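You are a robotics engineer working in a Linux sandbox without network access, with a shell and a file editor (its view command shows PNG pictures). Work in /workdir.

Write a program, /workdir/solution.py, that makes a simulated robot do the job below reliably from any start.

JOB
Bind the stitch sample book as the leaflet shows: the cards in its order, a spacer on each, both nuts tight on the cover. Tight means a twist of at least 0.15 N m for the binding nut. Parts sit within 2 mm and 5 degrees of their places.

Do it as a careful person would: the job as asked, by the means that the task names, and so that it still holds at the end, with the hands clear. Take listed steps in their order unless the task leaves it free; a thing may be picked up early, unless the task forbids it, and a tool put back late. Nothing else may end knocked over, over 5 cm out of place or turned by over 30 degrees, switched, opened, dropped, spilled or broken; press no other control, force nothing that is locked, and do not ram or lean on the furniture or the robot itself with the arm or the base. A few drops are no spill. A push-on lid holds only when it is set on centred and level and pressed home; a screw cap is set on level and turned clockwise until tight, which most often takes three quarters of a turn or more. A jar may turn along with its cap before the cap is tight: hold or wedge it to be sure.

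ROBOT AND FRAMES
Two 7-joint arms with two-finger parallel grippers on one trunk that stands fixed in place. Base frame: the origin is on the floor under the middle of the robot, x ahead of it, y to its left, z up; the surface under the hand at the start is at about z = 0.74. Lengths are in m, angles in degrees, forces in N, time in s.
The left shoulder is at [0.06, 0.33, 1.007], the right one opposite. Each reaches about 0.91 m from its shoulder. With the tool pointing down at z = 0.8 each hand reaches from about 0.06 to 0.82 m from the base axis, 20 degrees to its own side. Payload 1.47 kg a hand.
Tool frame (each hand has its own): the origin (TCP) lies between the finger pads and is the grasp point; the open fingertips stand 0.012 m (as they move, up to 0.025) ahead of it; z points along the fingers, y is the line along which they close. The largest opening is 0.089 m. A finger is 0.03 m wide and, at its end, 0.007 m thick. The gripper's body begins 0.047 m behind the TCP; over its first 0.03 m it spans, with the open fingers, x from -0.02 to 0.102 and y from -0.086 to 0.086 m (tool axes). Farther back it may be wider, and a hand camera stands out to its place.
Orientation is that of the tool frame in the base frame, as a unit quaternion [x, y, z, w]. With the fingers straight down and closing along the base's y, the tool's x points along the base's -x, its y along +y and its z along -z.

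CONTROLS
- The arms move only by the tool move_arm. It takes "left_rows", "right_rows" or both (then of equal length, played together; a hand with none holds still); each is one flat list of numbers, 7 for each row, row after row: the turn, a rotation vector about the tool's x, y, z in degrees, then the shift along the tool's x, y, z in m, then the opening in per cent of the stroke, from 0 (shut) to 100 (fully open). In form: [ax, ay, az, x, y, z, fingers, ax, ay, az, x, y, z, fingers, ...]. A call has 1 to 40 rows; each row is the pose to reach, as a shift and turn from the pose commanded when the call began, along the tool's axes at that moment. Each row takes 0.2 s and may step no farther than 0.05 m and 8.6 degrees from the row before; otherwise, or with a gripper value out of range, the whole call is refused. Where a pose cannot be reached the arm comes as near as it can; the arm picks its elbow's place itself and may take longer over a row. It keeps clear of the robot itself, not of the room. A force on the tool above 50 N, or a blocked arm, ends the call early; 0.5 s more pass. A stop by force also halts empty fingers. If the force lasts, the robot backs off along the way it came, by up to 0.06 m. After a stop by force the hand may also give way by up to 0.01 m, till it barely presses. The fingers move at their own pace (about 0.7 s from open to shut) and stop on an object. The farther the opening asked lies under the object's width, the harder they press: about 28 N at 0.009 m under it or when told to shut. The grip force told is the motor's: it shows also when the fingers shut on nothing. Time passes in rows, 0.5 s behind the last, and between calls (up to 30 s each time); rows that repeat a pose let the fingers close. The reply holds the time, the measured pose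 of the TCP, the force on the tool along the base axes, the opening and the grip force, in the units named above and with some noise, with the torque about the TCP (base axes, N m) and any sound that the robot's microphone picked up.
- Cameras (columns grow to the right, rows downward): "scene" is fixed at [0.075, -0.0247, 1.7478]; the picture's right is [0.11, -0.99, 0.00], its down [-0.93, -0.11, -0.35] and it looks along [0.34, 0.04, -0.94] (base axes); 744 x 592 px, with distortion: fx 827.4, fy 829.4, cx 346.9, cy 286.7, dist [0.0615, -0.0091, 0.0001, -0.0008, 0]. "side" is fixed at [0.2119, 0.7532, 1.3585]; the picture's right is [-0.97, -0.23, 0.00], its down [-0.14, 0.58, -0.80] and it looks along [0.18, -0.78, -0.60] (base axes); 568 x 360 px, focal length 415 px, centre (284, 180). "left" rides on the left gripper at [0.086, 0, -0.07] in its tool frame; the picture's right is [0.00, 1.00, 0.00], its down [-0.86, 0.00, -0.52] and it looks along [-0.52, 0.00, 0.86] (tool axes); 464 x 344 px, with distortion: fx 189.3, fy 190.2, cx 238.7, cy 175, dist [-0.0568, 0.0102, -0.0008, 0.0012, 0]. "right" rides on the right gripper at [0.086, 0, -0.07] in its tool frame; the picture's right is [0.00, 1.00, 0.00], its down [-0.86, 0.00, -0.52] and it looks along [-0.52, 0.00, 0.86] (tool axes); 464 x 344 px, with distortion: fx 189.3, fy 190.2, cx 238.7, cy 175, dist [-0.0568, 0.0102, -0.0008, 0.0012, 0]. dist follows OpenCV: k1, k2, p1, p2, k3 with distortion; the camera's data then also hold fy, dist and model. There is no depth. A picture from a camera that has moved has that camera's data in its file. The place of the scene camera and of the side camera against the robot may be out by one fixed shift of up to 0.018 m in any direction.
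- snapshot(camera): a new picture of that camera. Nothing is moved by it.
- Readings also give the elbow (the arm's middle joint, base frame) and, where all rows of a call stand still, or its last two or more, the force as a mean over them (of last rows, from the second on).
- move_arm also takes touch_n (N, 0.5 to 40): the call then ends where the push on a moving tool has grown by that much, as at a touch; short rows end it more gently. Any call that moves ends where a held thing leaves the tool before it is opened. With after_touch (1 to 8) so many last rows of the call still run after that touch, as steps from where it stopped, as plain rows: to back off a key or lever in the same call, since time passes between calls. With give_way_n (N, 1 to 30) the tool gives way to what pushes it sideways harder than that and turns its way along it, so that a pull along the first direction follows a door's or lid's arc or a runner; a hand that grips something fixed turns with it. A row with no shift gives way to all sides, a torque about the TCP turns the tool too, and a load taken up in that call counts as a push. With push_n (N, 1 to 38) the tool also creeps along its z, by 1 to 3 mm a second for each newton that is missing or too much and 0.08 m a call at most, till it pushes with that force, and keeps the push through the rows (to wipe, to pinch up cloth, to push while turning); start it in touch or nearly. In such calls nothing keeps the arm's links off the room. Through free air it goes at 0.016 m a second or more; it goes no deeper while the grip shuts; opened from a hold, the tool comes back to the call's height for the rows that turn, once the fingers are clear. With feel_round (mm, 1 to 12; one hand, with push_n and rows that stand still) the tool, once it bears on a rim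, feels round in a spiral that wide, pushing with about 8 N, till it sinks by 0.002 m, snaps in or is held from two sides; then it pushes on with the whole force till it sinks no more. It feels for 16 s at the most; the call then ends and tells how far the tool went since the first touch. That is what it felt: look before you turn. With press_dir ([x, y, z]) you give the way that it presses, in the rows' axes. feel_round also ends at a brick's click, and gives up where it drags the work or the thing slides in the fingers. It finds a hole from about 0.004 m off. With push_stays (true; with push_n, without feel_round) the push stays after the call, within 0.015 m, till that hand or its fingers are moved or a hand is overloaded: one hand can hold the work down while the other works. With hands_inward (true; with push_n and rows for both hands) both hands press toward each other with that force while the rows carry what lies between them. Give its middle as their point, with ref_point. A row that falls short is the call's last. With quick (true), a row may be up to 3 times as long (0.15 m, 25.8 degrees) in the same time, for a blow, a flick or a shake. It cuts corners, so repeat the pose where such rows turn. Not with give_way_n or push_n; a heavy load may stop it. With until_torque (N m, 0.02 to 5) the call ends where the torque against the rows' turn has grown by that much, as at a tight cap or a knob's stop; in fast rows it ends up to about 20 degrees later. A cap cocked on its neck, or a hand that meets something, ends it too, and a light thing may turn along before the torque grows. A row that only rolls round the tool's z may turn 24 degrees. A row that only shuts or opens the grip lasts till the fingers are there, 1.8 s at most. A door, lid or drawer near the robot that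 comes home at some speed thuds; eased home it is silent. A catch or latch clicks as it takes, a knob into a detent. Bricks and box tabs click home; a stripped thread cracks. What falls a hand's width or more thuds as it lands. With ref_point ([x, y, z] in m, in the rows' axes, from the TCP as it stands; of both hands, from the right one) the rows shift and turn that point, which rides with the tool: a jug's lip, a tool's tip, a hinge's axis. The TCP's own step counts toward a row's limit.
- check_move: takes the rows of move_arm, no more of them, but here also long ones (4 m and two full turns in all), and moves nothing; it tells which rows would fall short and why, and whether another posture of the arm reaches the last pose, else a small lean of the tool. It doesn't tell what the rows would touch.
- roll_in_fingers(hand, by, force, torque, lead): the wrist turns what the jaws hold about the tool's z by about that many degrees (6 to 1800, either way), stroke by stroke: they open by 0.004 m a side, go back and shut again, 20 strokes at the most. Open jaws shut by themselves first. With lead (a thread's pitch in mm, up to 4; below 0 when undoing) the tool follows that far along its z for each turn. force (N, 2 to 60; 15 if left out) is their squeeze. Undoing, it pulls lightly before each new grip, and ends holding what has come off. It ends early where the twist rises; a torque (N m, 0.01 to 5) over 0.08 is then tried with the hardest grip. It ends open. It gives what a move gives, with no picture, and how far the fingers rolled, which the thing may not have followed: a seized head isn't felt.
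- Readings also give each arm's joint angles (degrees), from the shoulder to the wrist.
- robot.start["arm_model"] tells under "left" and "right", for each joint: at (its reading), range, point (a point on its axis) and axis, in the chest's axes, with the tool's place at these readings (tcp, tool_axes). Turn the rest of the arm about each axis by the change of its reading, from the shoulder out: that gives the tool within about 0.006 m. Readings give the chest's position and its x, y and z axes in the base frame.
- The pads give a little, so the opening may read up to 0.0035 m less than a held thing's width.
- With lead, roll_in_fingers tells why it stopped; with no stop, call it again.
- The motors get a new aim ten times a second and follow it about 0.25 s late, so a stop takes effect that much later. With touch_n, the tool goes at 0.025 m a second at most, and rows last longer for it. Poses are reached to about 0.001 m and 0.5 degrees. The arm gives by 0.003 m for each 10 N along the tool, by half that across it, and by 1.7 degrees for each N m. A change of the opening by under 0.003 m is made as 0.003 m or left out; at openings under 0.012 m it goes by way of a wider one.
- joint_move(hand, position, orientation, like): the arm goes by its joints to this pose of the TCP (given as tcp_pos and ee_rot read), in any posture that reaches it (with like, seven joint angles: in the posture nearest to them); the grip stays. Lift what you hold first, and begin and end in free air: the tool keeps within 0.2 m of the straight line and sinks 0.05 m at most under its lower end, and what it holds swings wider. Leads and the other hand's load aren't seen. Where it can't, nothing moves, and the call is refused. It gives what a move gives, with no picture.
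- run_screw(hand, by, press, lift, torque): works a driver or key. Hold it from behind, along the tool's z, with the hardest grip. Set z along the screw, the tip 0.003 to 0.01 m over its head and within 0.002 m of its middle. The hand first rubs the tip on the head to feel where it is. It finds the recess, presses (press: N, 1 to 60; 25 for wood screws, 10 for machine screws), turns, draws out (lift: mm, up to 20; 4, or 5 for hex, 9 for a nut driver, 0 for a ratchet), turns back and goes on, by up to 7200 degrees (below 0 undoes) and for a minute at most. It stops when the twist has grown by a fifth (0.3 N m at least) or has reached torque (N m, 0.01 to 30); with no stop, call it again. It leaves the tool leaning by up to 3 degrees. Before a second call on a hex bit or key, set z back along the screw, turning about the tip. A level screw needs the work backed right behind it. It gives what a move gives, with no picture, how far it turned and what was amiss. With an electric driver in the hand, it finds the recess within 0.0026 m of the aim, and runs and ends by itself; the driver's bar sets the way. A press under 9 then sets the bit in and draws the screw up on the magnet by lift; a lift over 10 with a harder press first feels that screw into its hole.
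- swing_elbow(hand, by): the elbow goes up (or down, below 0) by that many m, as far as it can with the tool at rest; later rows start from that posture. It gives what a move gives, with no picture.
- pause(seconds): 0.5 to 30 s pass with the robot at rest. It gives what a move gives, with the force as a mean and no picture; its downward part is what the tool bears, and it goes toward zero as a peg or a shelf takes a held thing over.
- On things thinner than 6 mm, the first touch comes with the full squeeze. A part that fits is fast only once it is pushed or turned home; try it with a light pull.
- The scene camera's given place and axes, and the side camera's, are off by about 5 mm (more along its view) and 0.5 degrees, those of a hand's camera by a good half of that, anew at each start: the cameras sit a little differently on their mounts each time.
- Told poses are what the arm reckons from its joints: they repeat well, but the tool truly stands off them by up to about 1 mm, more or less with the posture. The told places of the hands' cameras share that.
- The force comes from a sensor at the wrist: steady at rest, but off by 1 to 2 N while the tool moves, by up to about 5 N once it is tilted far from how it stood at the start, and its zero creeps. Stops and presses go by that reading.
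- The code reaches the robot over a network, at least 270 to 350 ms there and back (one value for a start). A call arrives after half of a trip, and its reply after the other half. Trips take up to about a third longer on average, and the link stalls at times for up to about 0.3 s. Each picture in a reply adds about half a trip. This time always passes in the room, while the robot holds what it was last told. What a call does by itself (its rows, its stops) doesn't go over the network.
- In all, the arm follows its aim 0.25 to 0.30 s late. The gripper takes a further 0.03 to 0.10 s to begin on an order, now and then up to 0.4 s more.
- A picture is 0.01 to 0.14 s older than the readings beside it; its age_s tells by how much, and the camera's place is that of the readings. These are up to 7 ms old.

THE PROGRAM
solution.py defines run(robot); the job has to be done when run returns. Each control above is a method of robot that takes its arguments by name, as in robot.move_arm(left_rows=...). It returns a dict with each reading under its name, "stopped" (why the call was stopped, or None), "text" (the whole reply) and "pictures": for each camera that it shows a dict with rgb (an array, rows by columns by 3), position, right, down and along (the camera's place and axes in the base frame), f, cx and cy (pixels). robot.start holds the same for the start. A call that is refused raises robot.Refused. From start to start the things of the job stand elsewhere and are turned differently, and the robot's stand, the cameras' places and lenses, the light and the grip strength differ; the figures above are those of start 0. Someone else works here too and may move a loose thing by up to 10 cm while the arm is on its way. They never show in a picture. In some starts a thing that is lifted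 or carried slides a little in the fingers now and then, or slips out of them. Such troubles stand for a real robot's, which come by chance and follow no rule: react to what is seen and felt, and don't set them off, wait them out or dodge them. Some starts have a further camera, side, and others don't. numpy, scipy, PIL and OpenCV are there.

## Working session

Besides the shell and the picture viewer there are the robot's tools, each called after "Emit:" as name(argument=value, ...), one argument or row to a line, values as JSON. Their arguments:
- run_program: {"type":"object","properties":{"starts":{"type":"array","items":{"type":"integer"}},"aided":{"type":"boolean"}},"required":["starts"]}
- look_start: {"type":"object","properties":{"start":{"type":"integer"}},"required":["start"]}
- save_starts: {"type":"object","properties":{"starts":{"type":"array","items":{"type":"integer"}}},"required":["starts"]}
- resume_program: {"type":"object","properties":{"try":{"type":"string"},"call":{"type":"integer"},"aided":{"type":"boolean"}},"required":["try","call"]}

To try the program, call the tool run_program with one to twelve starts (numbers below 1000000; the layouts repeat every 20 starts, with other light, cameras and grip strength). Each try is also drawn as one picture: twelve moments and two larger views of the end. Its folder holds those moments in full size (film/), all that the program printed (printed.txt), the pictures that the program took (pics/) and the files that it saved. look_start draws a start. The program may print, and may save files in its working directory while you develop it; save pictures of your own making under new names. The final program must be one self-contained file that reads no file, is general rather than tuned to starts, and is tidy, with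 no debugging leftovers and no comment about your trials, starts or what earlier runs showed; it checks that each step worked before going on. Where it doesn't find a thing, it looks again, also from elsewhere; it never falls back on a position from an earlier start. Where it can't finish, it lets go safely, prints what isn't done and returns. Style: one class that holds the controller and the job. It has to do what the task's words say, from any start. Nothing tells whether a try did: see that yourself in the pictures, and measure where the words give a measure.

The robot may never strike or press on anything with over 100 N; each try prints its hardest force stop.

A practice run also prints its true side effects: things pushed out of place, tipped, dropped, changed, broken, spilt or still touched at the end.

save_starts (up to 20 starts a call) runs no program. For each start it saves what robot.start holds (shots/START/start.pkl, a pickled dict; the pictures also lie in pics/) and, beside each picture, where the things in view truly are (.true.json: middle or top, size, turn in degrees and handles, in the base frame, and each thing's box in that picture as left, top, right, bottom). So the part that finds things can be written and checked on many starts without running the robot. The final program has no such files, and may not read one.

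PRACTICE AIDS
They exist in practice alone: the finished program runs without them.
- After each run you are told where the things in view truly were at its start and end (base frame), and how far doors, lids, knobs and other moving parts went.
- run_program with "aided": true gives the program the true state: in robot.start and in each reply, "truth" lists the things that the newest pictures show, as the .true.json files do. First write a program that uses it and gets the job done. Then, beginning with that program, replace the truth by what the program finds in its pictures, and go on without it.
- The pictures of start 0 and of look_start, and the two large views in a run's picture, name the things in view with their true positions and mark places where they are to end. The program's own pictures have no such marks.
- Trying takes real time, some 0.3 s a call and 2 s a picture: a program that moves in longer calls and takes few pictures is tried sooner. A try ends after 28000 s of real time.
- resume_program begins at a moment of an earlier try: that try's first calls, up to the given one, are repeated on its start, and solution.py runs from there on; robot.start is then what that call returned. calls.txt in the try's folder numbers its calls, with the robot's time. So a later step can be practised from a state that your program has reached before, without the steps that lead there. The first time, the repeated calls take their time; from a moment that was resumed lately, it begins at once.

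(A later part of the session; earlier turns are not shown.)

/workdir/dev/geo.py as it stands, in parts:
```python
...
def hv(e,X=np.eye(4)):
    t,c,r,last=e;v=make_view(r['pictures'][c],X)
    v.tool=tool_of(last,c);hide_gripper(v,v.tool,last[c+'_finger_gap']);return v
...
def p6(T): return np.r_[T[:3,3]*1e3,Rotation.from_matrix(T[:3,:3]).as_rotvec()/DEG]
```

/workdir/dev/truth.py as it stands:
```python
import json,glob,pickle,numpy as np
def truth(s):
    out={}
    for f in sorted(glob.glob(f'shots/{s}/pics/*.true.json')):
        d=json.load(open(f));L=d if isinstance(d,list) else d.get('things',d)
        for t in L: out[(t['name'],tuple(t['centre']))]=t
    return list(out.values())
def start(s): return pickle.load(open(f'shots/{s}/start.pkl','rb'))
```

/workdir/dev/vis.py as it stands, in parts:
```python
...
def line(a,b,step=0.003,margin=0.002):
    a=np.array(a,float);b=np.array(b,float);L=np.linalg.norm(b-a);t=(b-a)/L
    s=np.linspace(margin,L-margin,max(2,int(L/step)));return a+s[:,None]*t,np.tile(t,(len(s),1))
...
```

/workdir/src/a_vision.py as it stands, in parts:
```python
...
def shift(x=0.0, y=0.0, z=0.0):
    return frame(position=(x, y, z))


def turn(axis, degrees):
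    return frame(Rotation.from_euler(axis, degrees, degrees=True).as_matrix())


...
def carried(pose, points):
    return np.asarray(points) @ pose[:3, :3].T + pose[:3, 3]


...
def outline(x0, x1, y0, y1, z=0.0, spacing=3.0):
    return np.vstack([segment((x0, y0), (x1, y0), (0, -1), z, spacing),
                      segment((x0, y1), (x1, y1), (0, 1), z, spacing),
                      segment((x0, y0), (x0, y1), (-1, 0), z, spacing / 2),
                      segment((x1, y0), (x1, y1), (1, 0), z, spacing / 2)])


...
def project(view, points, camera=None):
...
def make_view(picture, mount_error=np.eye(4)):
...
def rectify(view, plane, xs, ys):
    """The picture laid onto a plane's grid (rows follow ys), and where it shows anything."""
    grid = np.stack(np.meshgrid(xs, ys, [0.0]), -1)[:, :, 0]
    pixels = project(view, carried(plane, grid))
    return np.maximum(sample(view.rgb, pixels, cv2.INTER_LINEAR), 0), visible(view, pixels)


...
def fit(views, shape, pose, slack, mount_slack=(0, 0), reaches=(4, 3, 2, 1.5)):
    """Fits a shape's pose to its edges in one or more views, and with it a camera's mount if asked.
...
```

View /workdir/v/a.png

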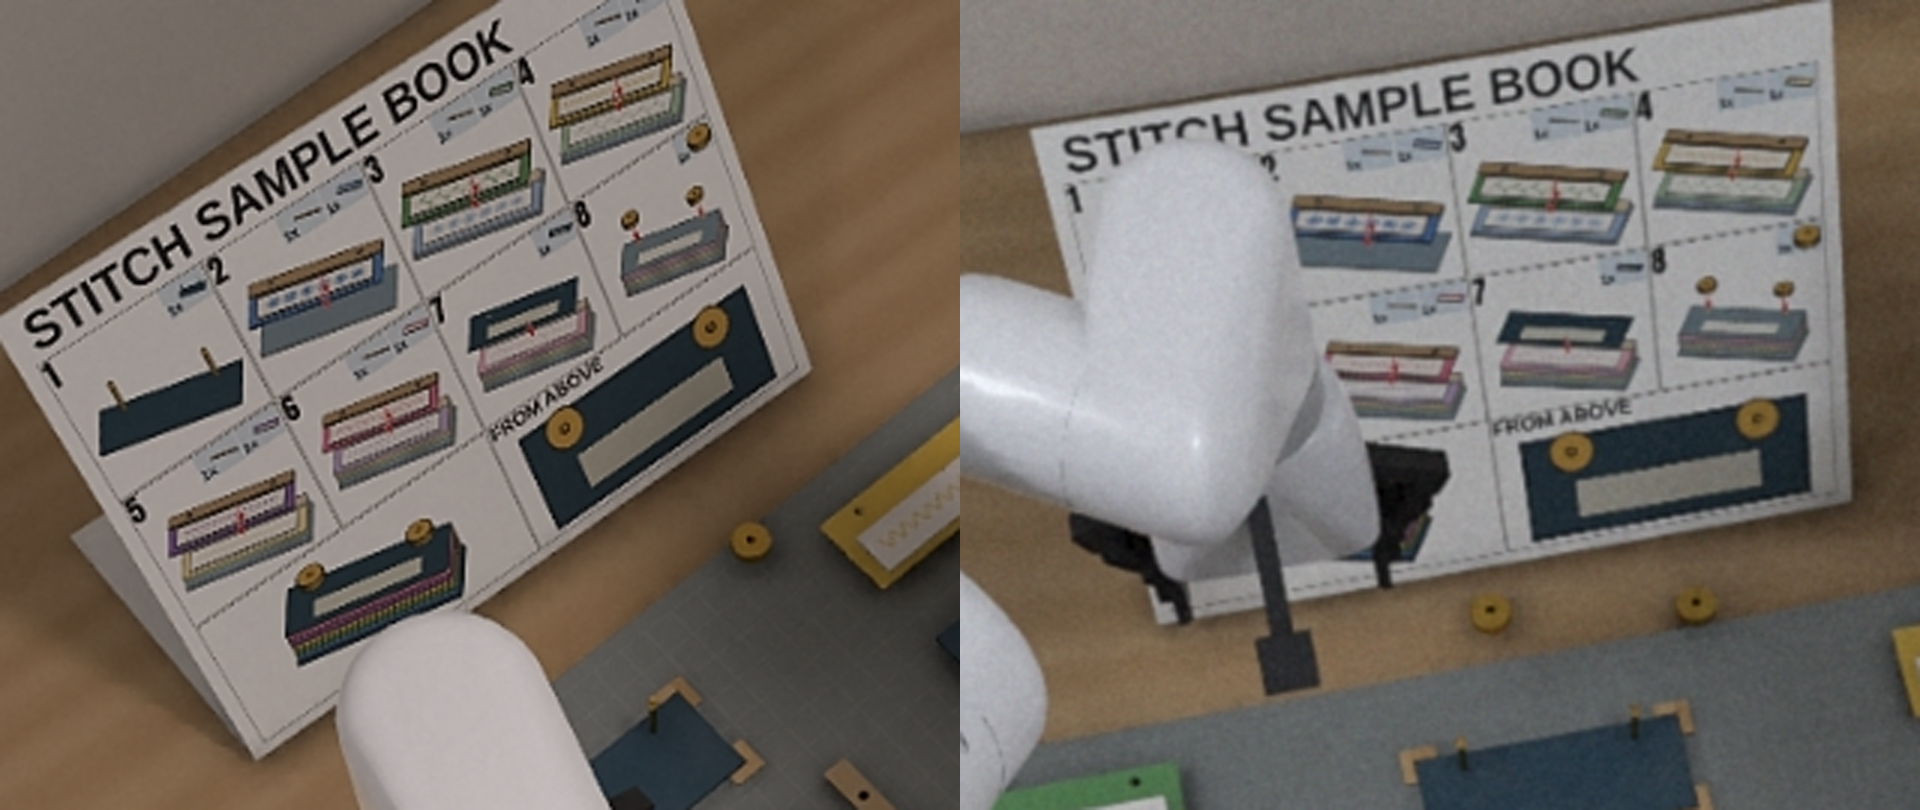

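View /workdir/v/b.png

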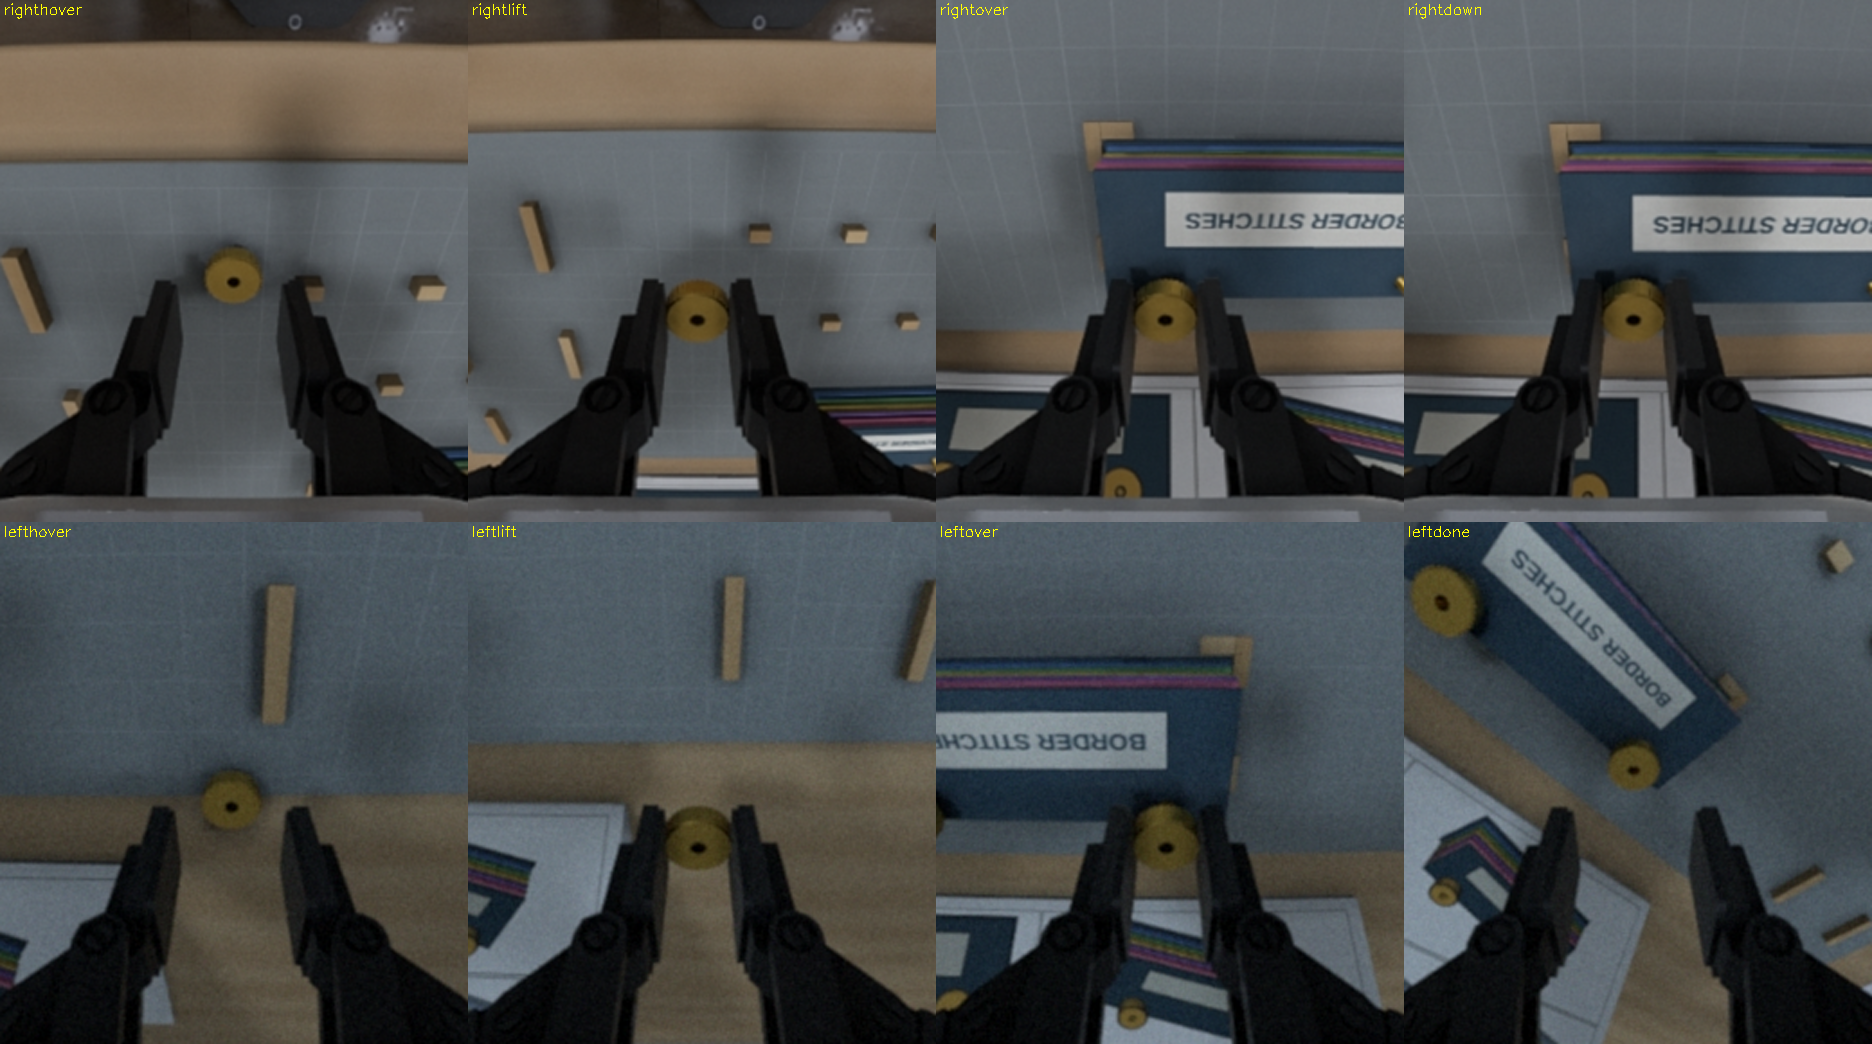

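```bash
cd /workdir; cat > dev/l2.py <<'EOF'
from geo import *
from truth import *
ims=[]
for s,c in ((15,'scene'),(4,'scene')):
    T=truth(s);L=[t for t in T if 'leaflet' in t['name']]
    P=shift(*L[0]['centre'][:2],.74)@turn('z',L[0]['yaw'])@shift(0,-.0965,0)@turn('x',70)
    v=make_view(start(s)['pictures'][c])
    S=SimpleNamespace(edges=outline(-210,210,0,280,0,8))
    f=fit([v],S,P,(8,8,8,0,0,0),reaches=(8,5,3,2,2));print(f.support,p6(np.linalg.inv(P)@f.pose))
    f=fit([v],S,f.pose,(8,8,8,1,1,1),reaches=(4,3,2,2));print(f.support,p6(np.linalg.inv(P)@f.pose))
    im,ok=rectify(v,f.pose,np.arange(-.23,.23,.0005),np.arange(.33,-.02,-.0005))
    im=np.ascontiguousarray(np.clip(im,0,255).astype(np.uint8)[...,::-1]);cv2.rectangle(im,(40,100),(880,660),(0,0,255),1)
    for x in range(-200,201,50): cv2.line(im,(460+2*x,660),(460+2*x,675),(255,0,0),1);cv2.putText(im,str(x),(445+2*x,692),0,.45,(255,0,0),1)
    for y in range(0,316,25): cv2.line(im,(880,660-2*y),(890,660-2*y),(255,0,0),1);cv2.putText(im,str(y),(890,664-2*y),0,.45,(255,0,0),1)
    ims.append(im)
cv2.imwrite('v/a.png',np.hstack(ims))
EOF
python3 dev/l2.py; grep -v '^    ' runs/006_start0/printed.txt | cut -c1-260 | head -50
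```

```text
0.3155737704918033 [ -5.11  -7.72 -27.04   0.    -0.     0.  ]
0.5573770491803278 [  1.09 -16.92 -37.76   0.32  -2.44   2.04]
0.3867924528301887 [  0.83  -9.02 -14.07   0.    -0.     0.  ]
0.4881516587677725 [  2.22 -10.05 -15.29   0.01   0.25   0.35]
grip r [ 0.3352 -0.1351  0.7787] [ 0.2 -0.9  1. ]  [0.1, -0.4, 2.7] [0.04, 0.03, 0.01] 0.0237 10.8 304.0 
over r [ 0.5427 -0.0393  0.8241] [-0.3  0.7 -0.4]  [0.3, -0.2, -0.5] [0.05, 0.05, 0.01] 0.0237 10.6 309.3 
down 0.8135 r [ 0.5431 -0.0395  0.8208] [0.1 0.5 7.3] stopped in row 5 (right hand): the force on the tool changed by as muc [0.6, -0.2, -0.2] [0.03, 0.04, 0.02] 0.0237 10.5 311.7 
['clock: 331.6', 'fingers rolled: 360.0', 'strokes: 3'] ['stopped', 'text', 'clock', 'fingers rolled', 'strokes', 'truth', 'pictures']
roll r [ 0.5428 -0.0398  0.8211]   [-0.1, -0.3, 0.1] [0.06, -0.01, 0.01] 0.0352 0.0 331.6 
[8.7, 30.4, 25.3, 104.0, -16.3, 49.6, 41.4]
['clock: 360.3', 'fingers rolled: 360.0', 'strokes: 4'] ['stopped', 'text', 'clock', 'fingers rolled', 'strokes', 'truth', 'pictures']
roll r [ 0.5435 -0.04    0.8203]   [0.4, -0.5, 0.1] [0.09, 0.07, 0.0] 0.0352 0.3 360.3 
[32.4, 28.1, -1.6, 104.2, 0.9, 48.2, 29.8]
['clock: 388.2', 'fingers rolled: 360.0', 'strokes: 4'] ['stopped', 'text', 'clock', 'fingers rolled', 'strokes', 'truth', 'pictures']
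roll r [ 0.5438 -0.0394  0.82  ]   [-0.1, -0.9, -0.1] [0.13, 0.0, 0.02] 0.0345 0.1 388.2 
[33.4, 28.5, -2.4, 103.5, 0.5, 48.9, 30.7]
['clock: 416.5', 'fingers rolled: 360.0', 'strokes: 4'] ['stopped', 'text', 'clock', 'fingers rolled', 'strokes', 'truth', 'pictures']
roll r [ 0.5431 -0.0387  0.8192]   [-0.1, -0.3, 0.0] [0.06, -0.01, 0.01] 0.0345 0.1 416.5 
[34.6, 28.4, -3.7, 103.9, 1.3, 48.4, 30.5]
grip l [0.604  0.2342 0.7784] [ 0.  -0.7  0.8]  [-0.2, 0.0, -0.3] [0.05, -0.09, -0.01] 0.022 7.1 434.8 
over l [0.543  0.0596 0.8257] [ 0.  -0.4  1.2]  [-0.6, -0.3, -0.5] [0.03, -0.1, 0.0] 0.022 7.2 439.9 
down 0.8135 l [0.5432 0.0599 0.8198] [ 0.2 -0.1  6.3] stopped in row 9 (left hand): the force on the tool changed by as much [-0.6, -0.3, 0.1] [0.03, -0.12, -0.01] 0.022 6.7 443.0 
turn l [0.543  0.06   0.8193] [ 0.   0.  -0.5]  [-2.3, 0.5, 2.4] [0.14, 0.05, -0.02] 0.022 7.9 446.0 
turn l [0.5432 0.0603 0.8184] [ 0.2  0.3 -0.9]  [-0.6, -0.5, -1.4] [0.01, -0.02, 0.0] 0.022 8.7 447.1 
turn l [0.5431 0.0602 0.8175] [-0.1  0.1 -0.7]  [-1.4, 0.3, 3.0] [0.09, -0.06, 0.02] 0.0241 15.3 457.8 
turn l [0.5431 0.0603 0.8173] [ 0.   0.1 -0.2]  [-0.5, 0.2, 2.3] [0.06, 0.04, -0.01] 0.0241 14.7 459.9 
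turn l [0.5433 0.0598 0.8153] [ 0.1 -0.3 -1.4]  [-1.8, 0.1, 2.7] [0.12, -0.09, 0.01] 0.0224 11.0 470.2 
turn l [0.5434 0.0598 0.8152] [ 0.1  0.  -0.1]  [-1.0, 0.2, 3.0] [0.1, 0.01, 0.02] 0.0224 11.3 472.3 
turn l [0.5434 0.0598 0.8137] [-0.   0.  -1.2]  [-1.4, -0.1, 3.7] [0.1, -0.05, 0.01] 0.0241 14.6 483.5 
turn l [0.5435 0.0599 0.8136] [ 0.1  0.1 -0.1]  [-1.3, 0.3, 3.8] [0.09, -0.02, 0.02] 0.0241 14.3 485.6 
turn l [0.5436 0.0594 0.8117] [ 0.1 -0.4 -1.5]  [-1.2, 0.4, 2.6] [0.15, -0.03, 0.03] 0.0224 10.0 496.8 
turn l [0.5435 0.0593 0.8116] [-0.1 -0.1 -0.1]  [0.2, -1.9, 2.3] [0.13, -0.03, 0.02] 0.0224 9.7 498.9 
turn l [0.5435 0.0595 0.8086] [ 0.  0. -2.]  [-0.4, -0.4, 2.5] [0.11, -0.02, 0.02] 0.0241 14.7 509.4 
turn l [0.5435 0.0593 0.8085] [ 0.  -0.2 -0.1]  [-0.3, -0.4, 2.6] [0.11, -0.04, 0.01] 0.0241 14.3 511.6 
turn l [0.5436 0.0596 0.8081] [ 0.1  0.1 -0.2]  [-0.7, 0.1, 3.1] [0.04, -0.07, 0.03] 0.0224 10.3 522.7 
turn l [0.5436 0.0595 0.8081] [ 0.  -0.1  0. ]  [-0.8, -0.6, 4.6] [0.16, -0.01, 0.04] 0.0224 10.3 524.8 
turn l [0.5434 0.0594 0.8081] [-0.1 -0.2  0.1]  [0.1, -0.6, 2.8] [0.14, -0.02, 0.05] 0.0237 15.6 537.2 
turn l [0.5433 0.0595 0.8082] [-0.1  0.1  0.1]  [0.5, -2.1, 2.3] [0.1, 0.08, 0.0] 0.0237 16.0 539.7 
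```

View /workdir/v/a.png

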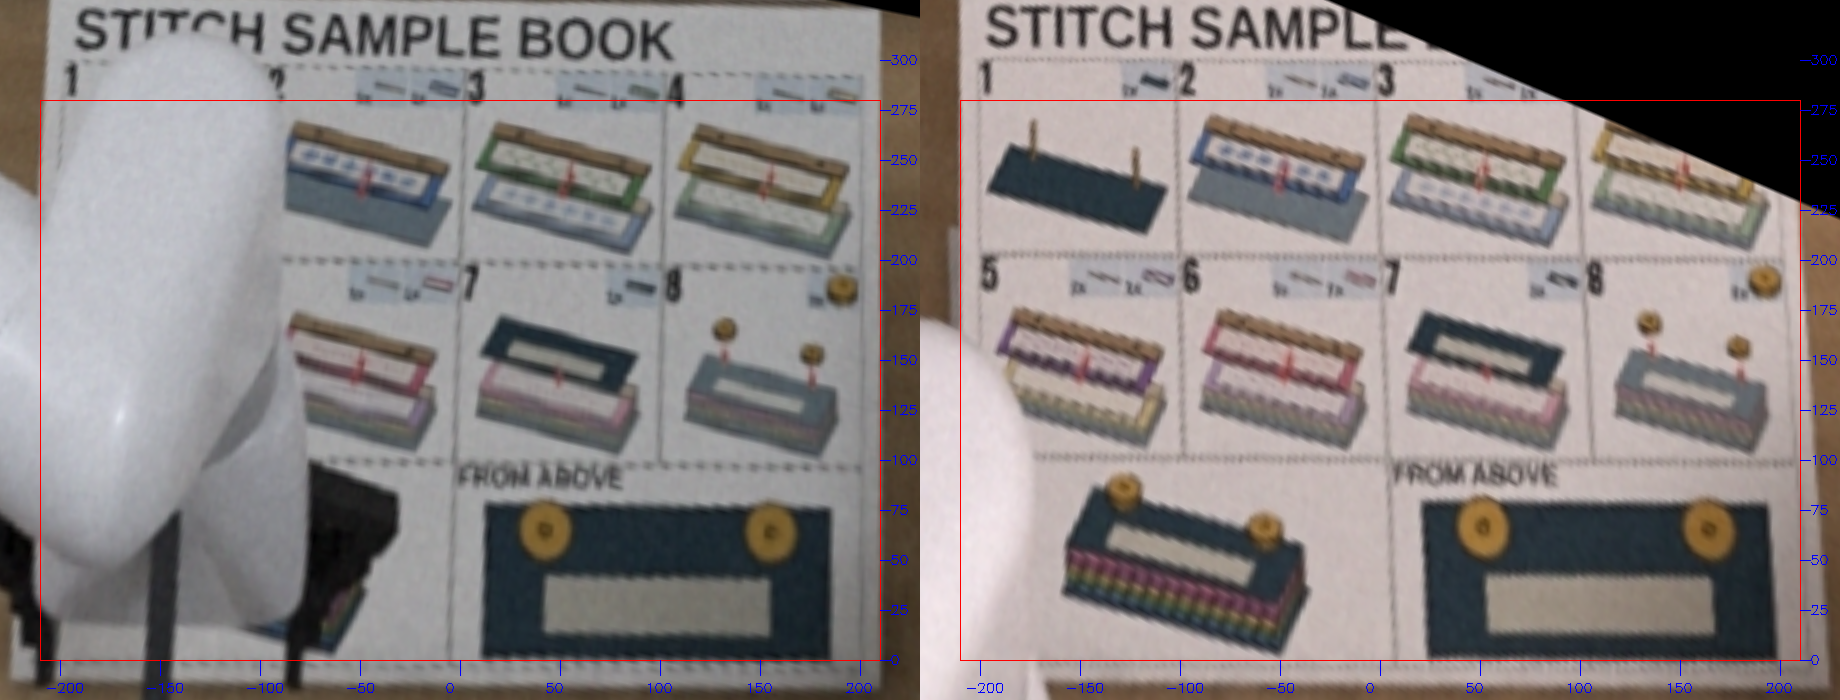

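```bash
cd /workdir; cat > dev/l2.py <<'EOF'
from geo import *
from truth import *
from scipy.optimize import least_squares
ims=[]
for s,px,idx in ((15,np.array([(70,128),(871,1),(892,501),(198,624)])/3+(130,0),[0,1,2,3]),(7,np.array([(-3,316),(811,370),(259,759)])/3+(110,0),[0,2,3])):
    v=make_view(start(s)['pictures']['scene']);px=px-1/3
    def pose(p): return shift(p[0],p[1],.74)@turn('z',p[2])@turn('x',p[3])
    def res(p): return (project(v,carried(pose(p),np.array([(-.21,p[4],0),(.21,p[4],0),(.21,0,0),(-.21,0,0)])[idx]))-px).ravel()
    r=least_squares(res,[.65,0,-90,60,.3]);print(r.x*[1e3,1e3,1,1,1e3],r.fun)
    im,ok=rectify(v,pose(r.x),np.arange(-.23,.23,.0005),np.arange(.33,-.02,-.0005))
    im=np.ascontiguousarray(np.clip(im*1.3,0,255).astype(np.uint8)[...,::-1])
    for x in range(-200,201,50): cv2.line(im,(460+2*x,660),(460+2*x,675),(255,0,0),1);cv2.putText(im,str(x),(445+2*x,692),0,.45,(255,0,0),1)
    for y in range(0,316,25): cv2.line(im,(880,660-2*y),(890,660-2*y),(255,0,0),1);cv2.putText(im,str(y),(890,664-2*y),0,.45,(255,0,0),1)
    ims.append(im)
cv2.imwrite('v/a.png',np.hstack(ims))
EOF
python3 dev/l2.py
```

```text
[625.39 -32.44 -90.76  61.35 306.46] [ 0.27  0.2   0.07 -0.27 -0.99  0.37  0.58 -0.19]
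[ 727.83 -123.17  -92.28   65.24  317.18] [ 0.    0.    0.31 -0.3  -0.29  0.24]
```

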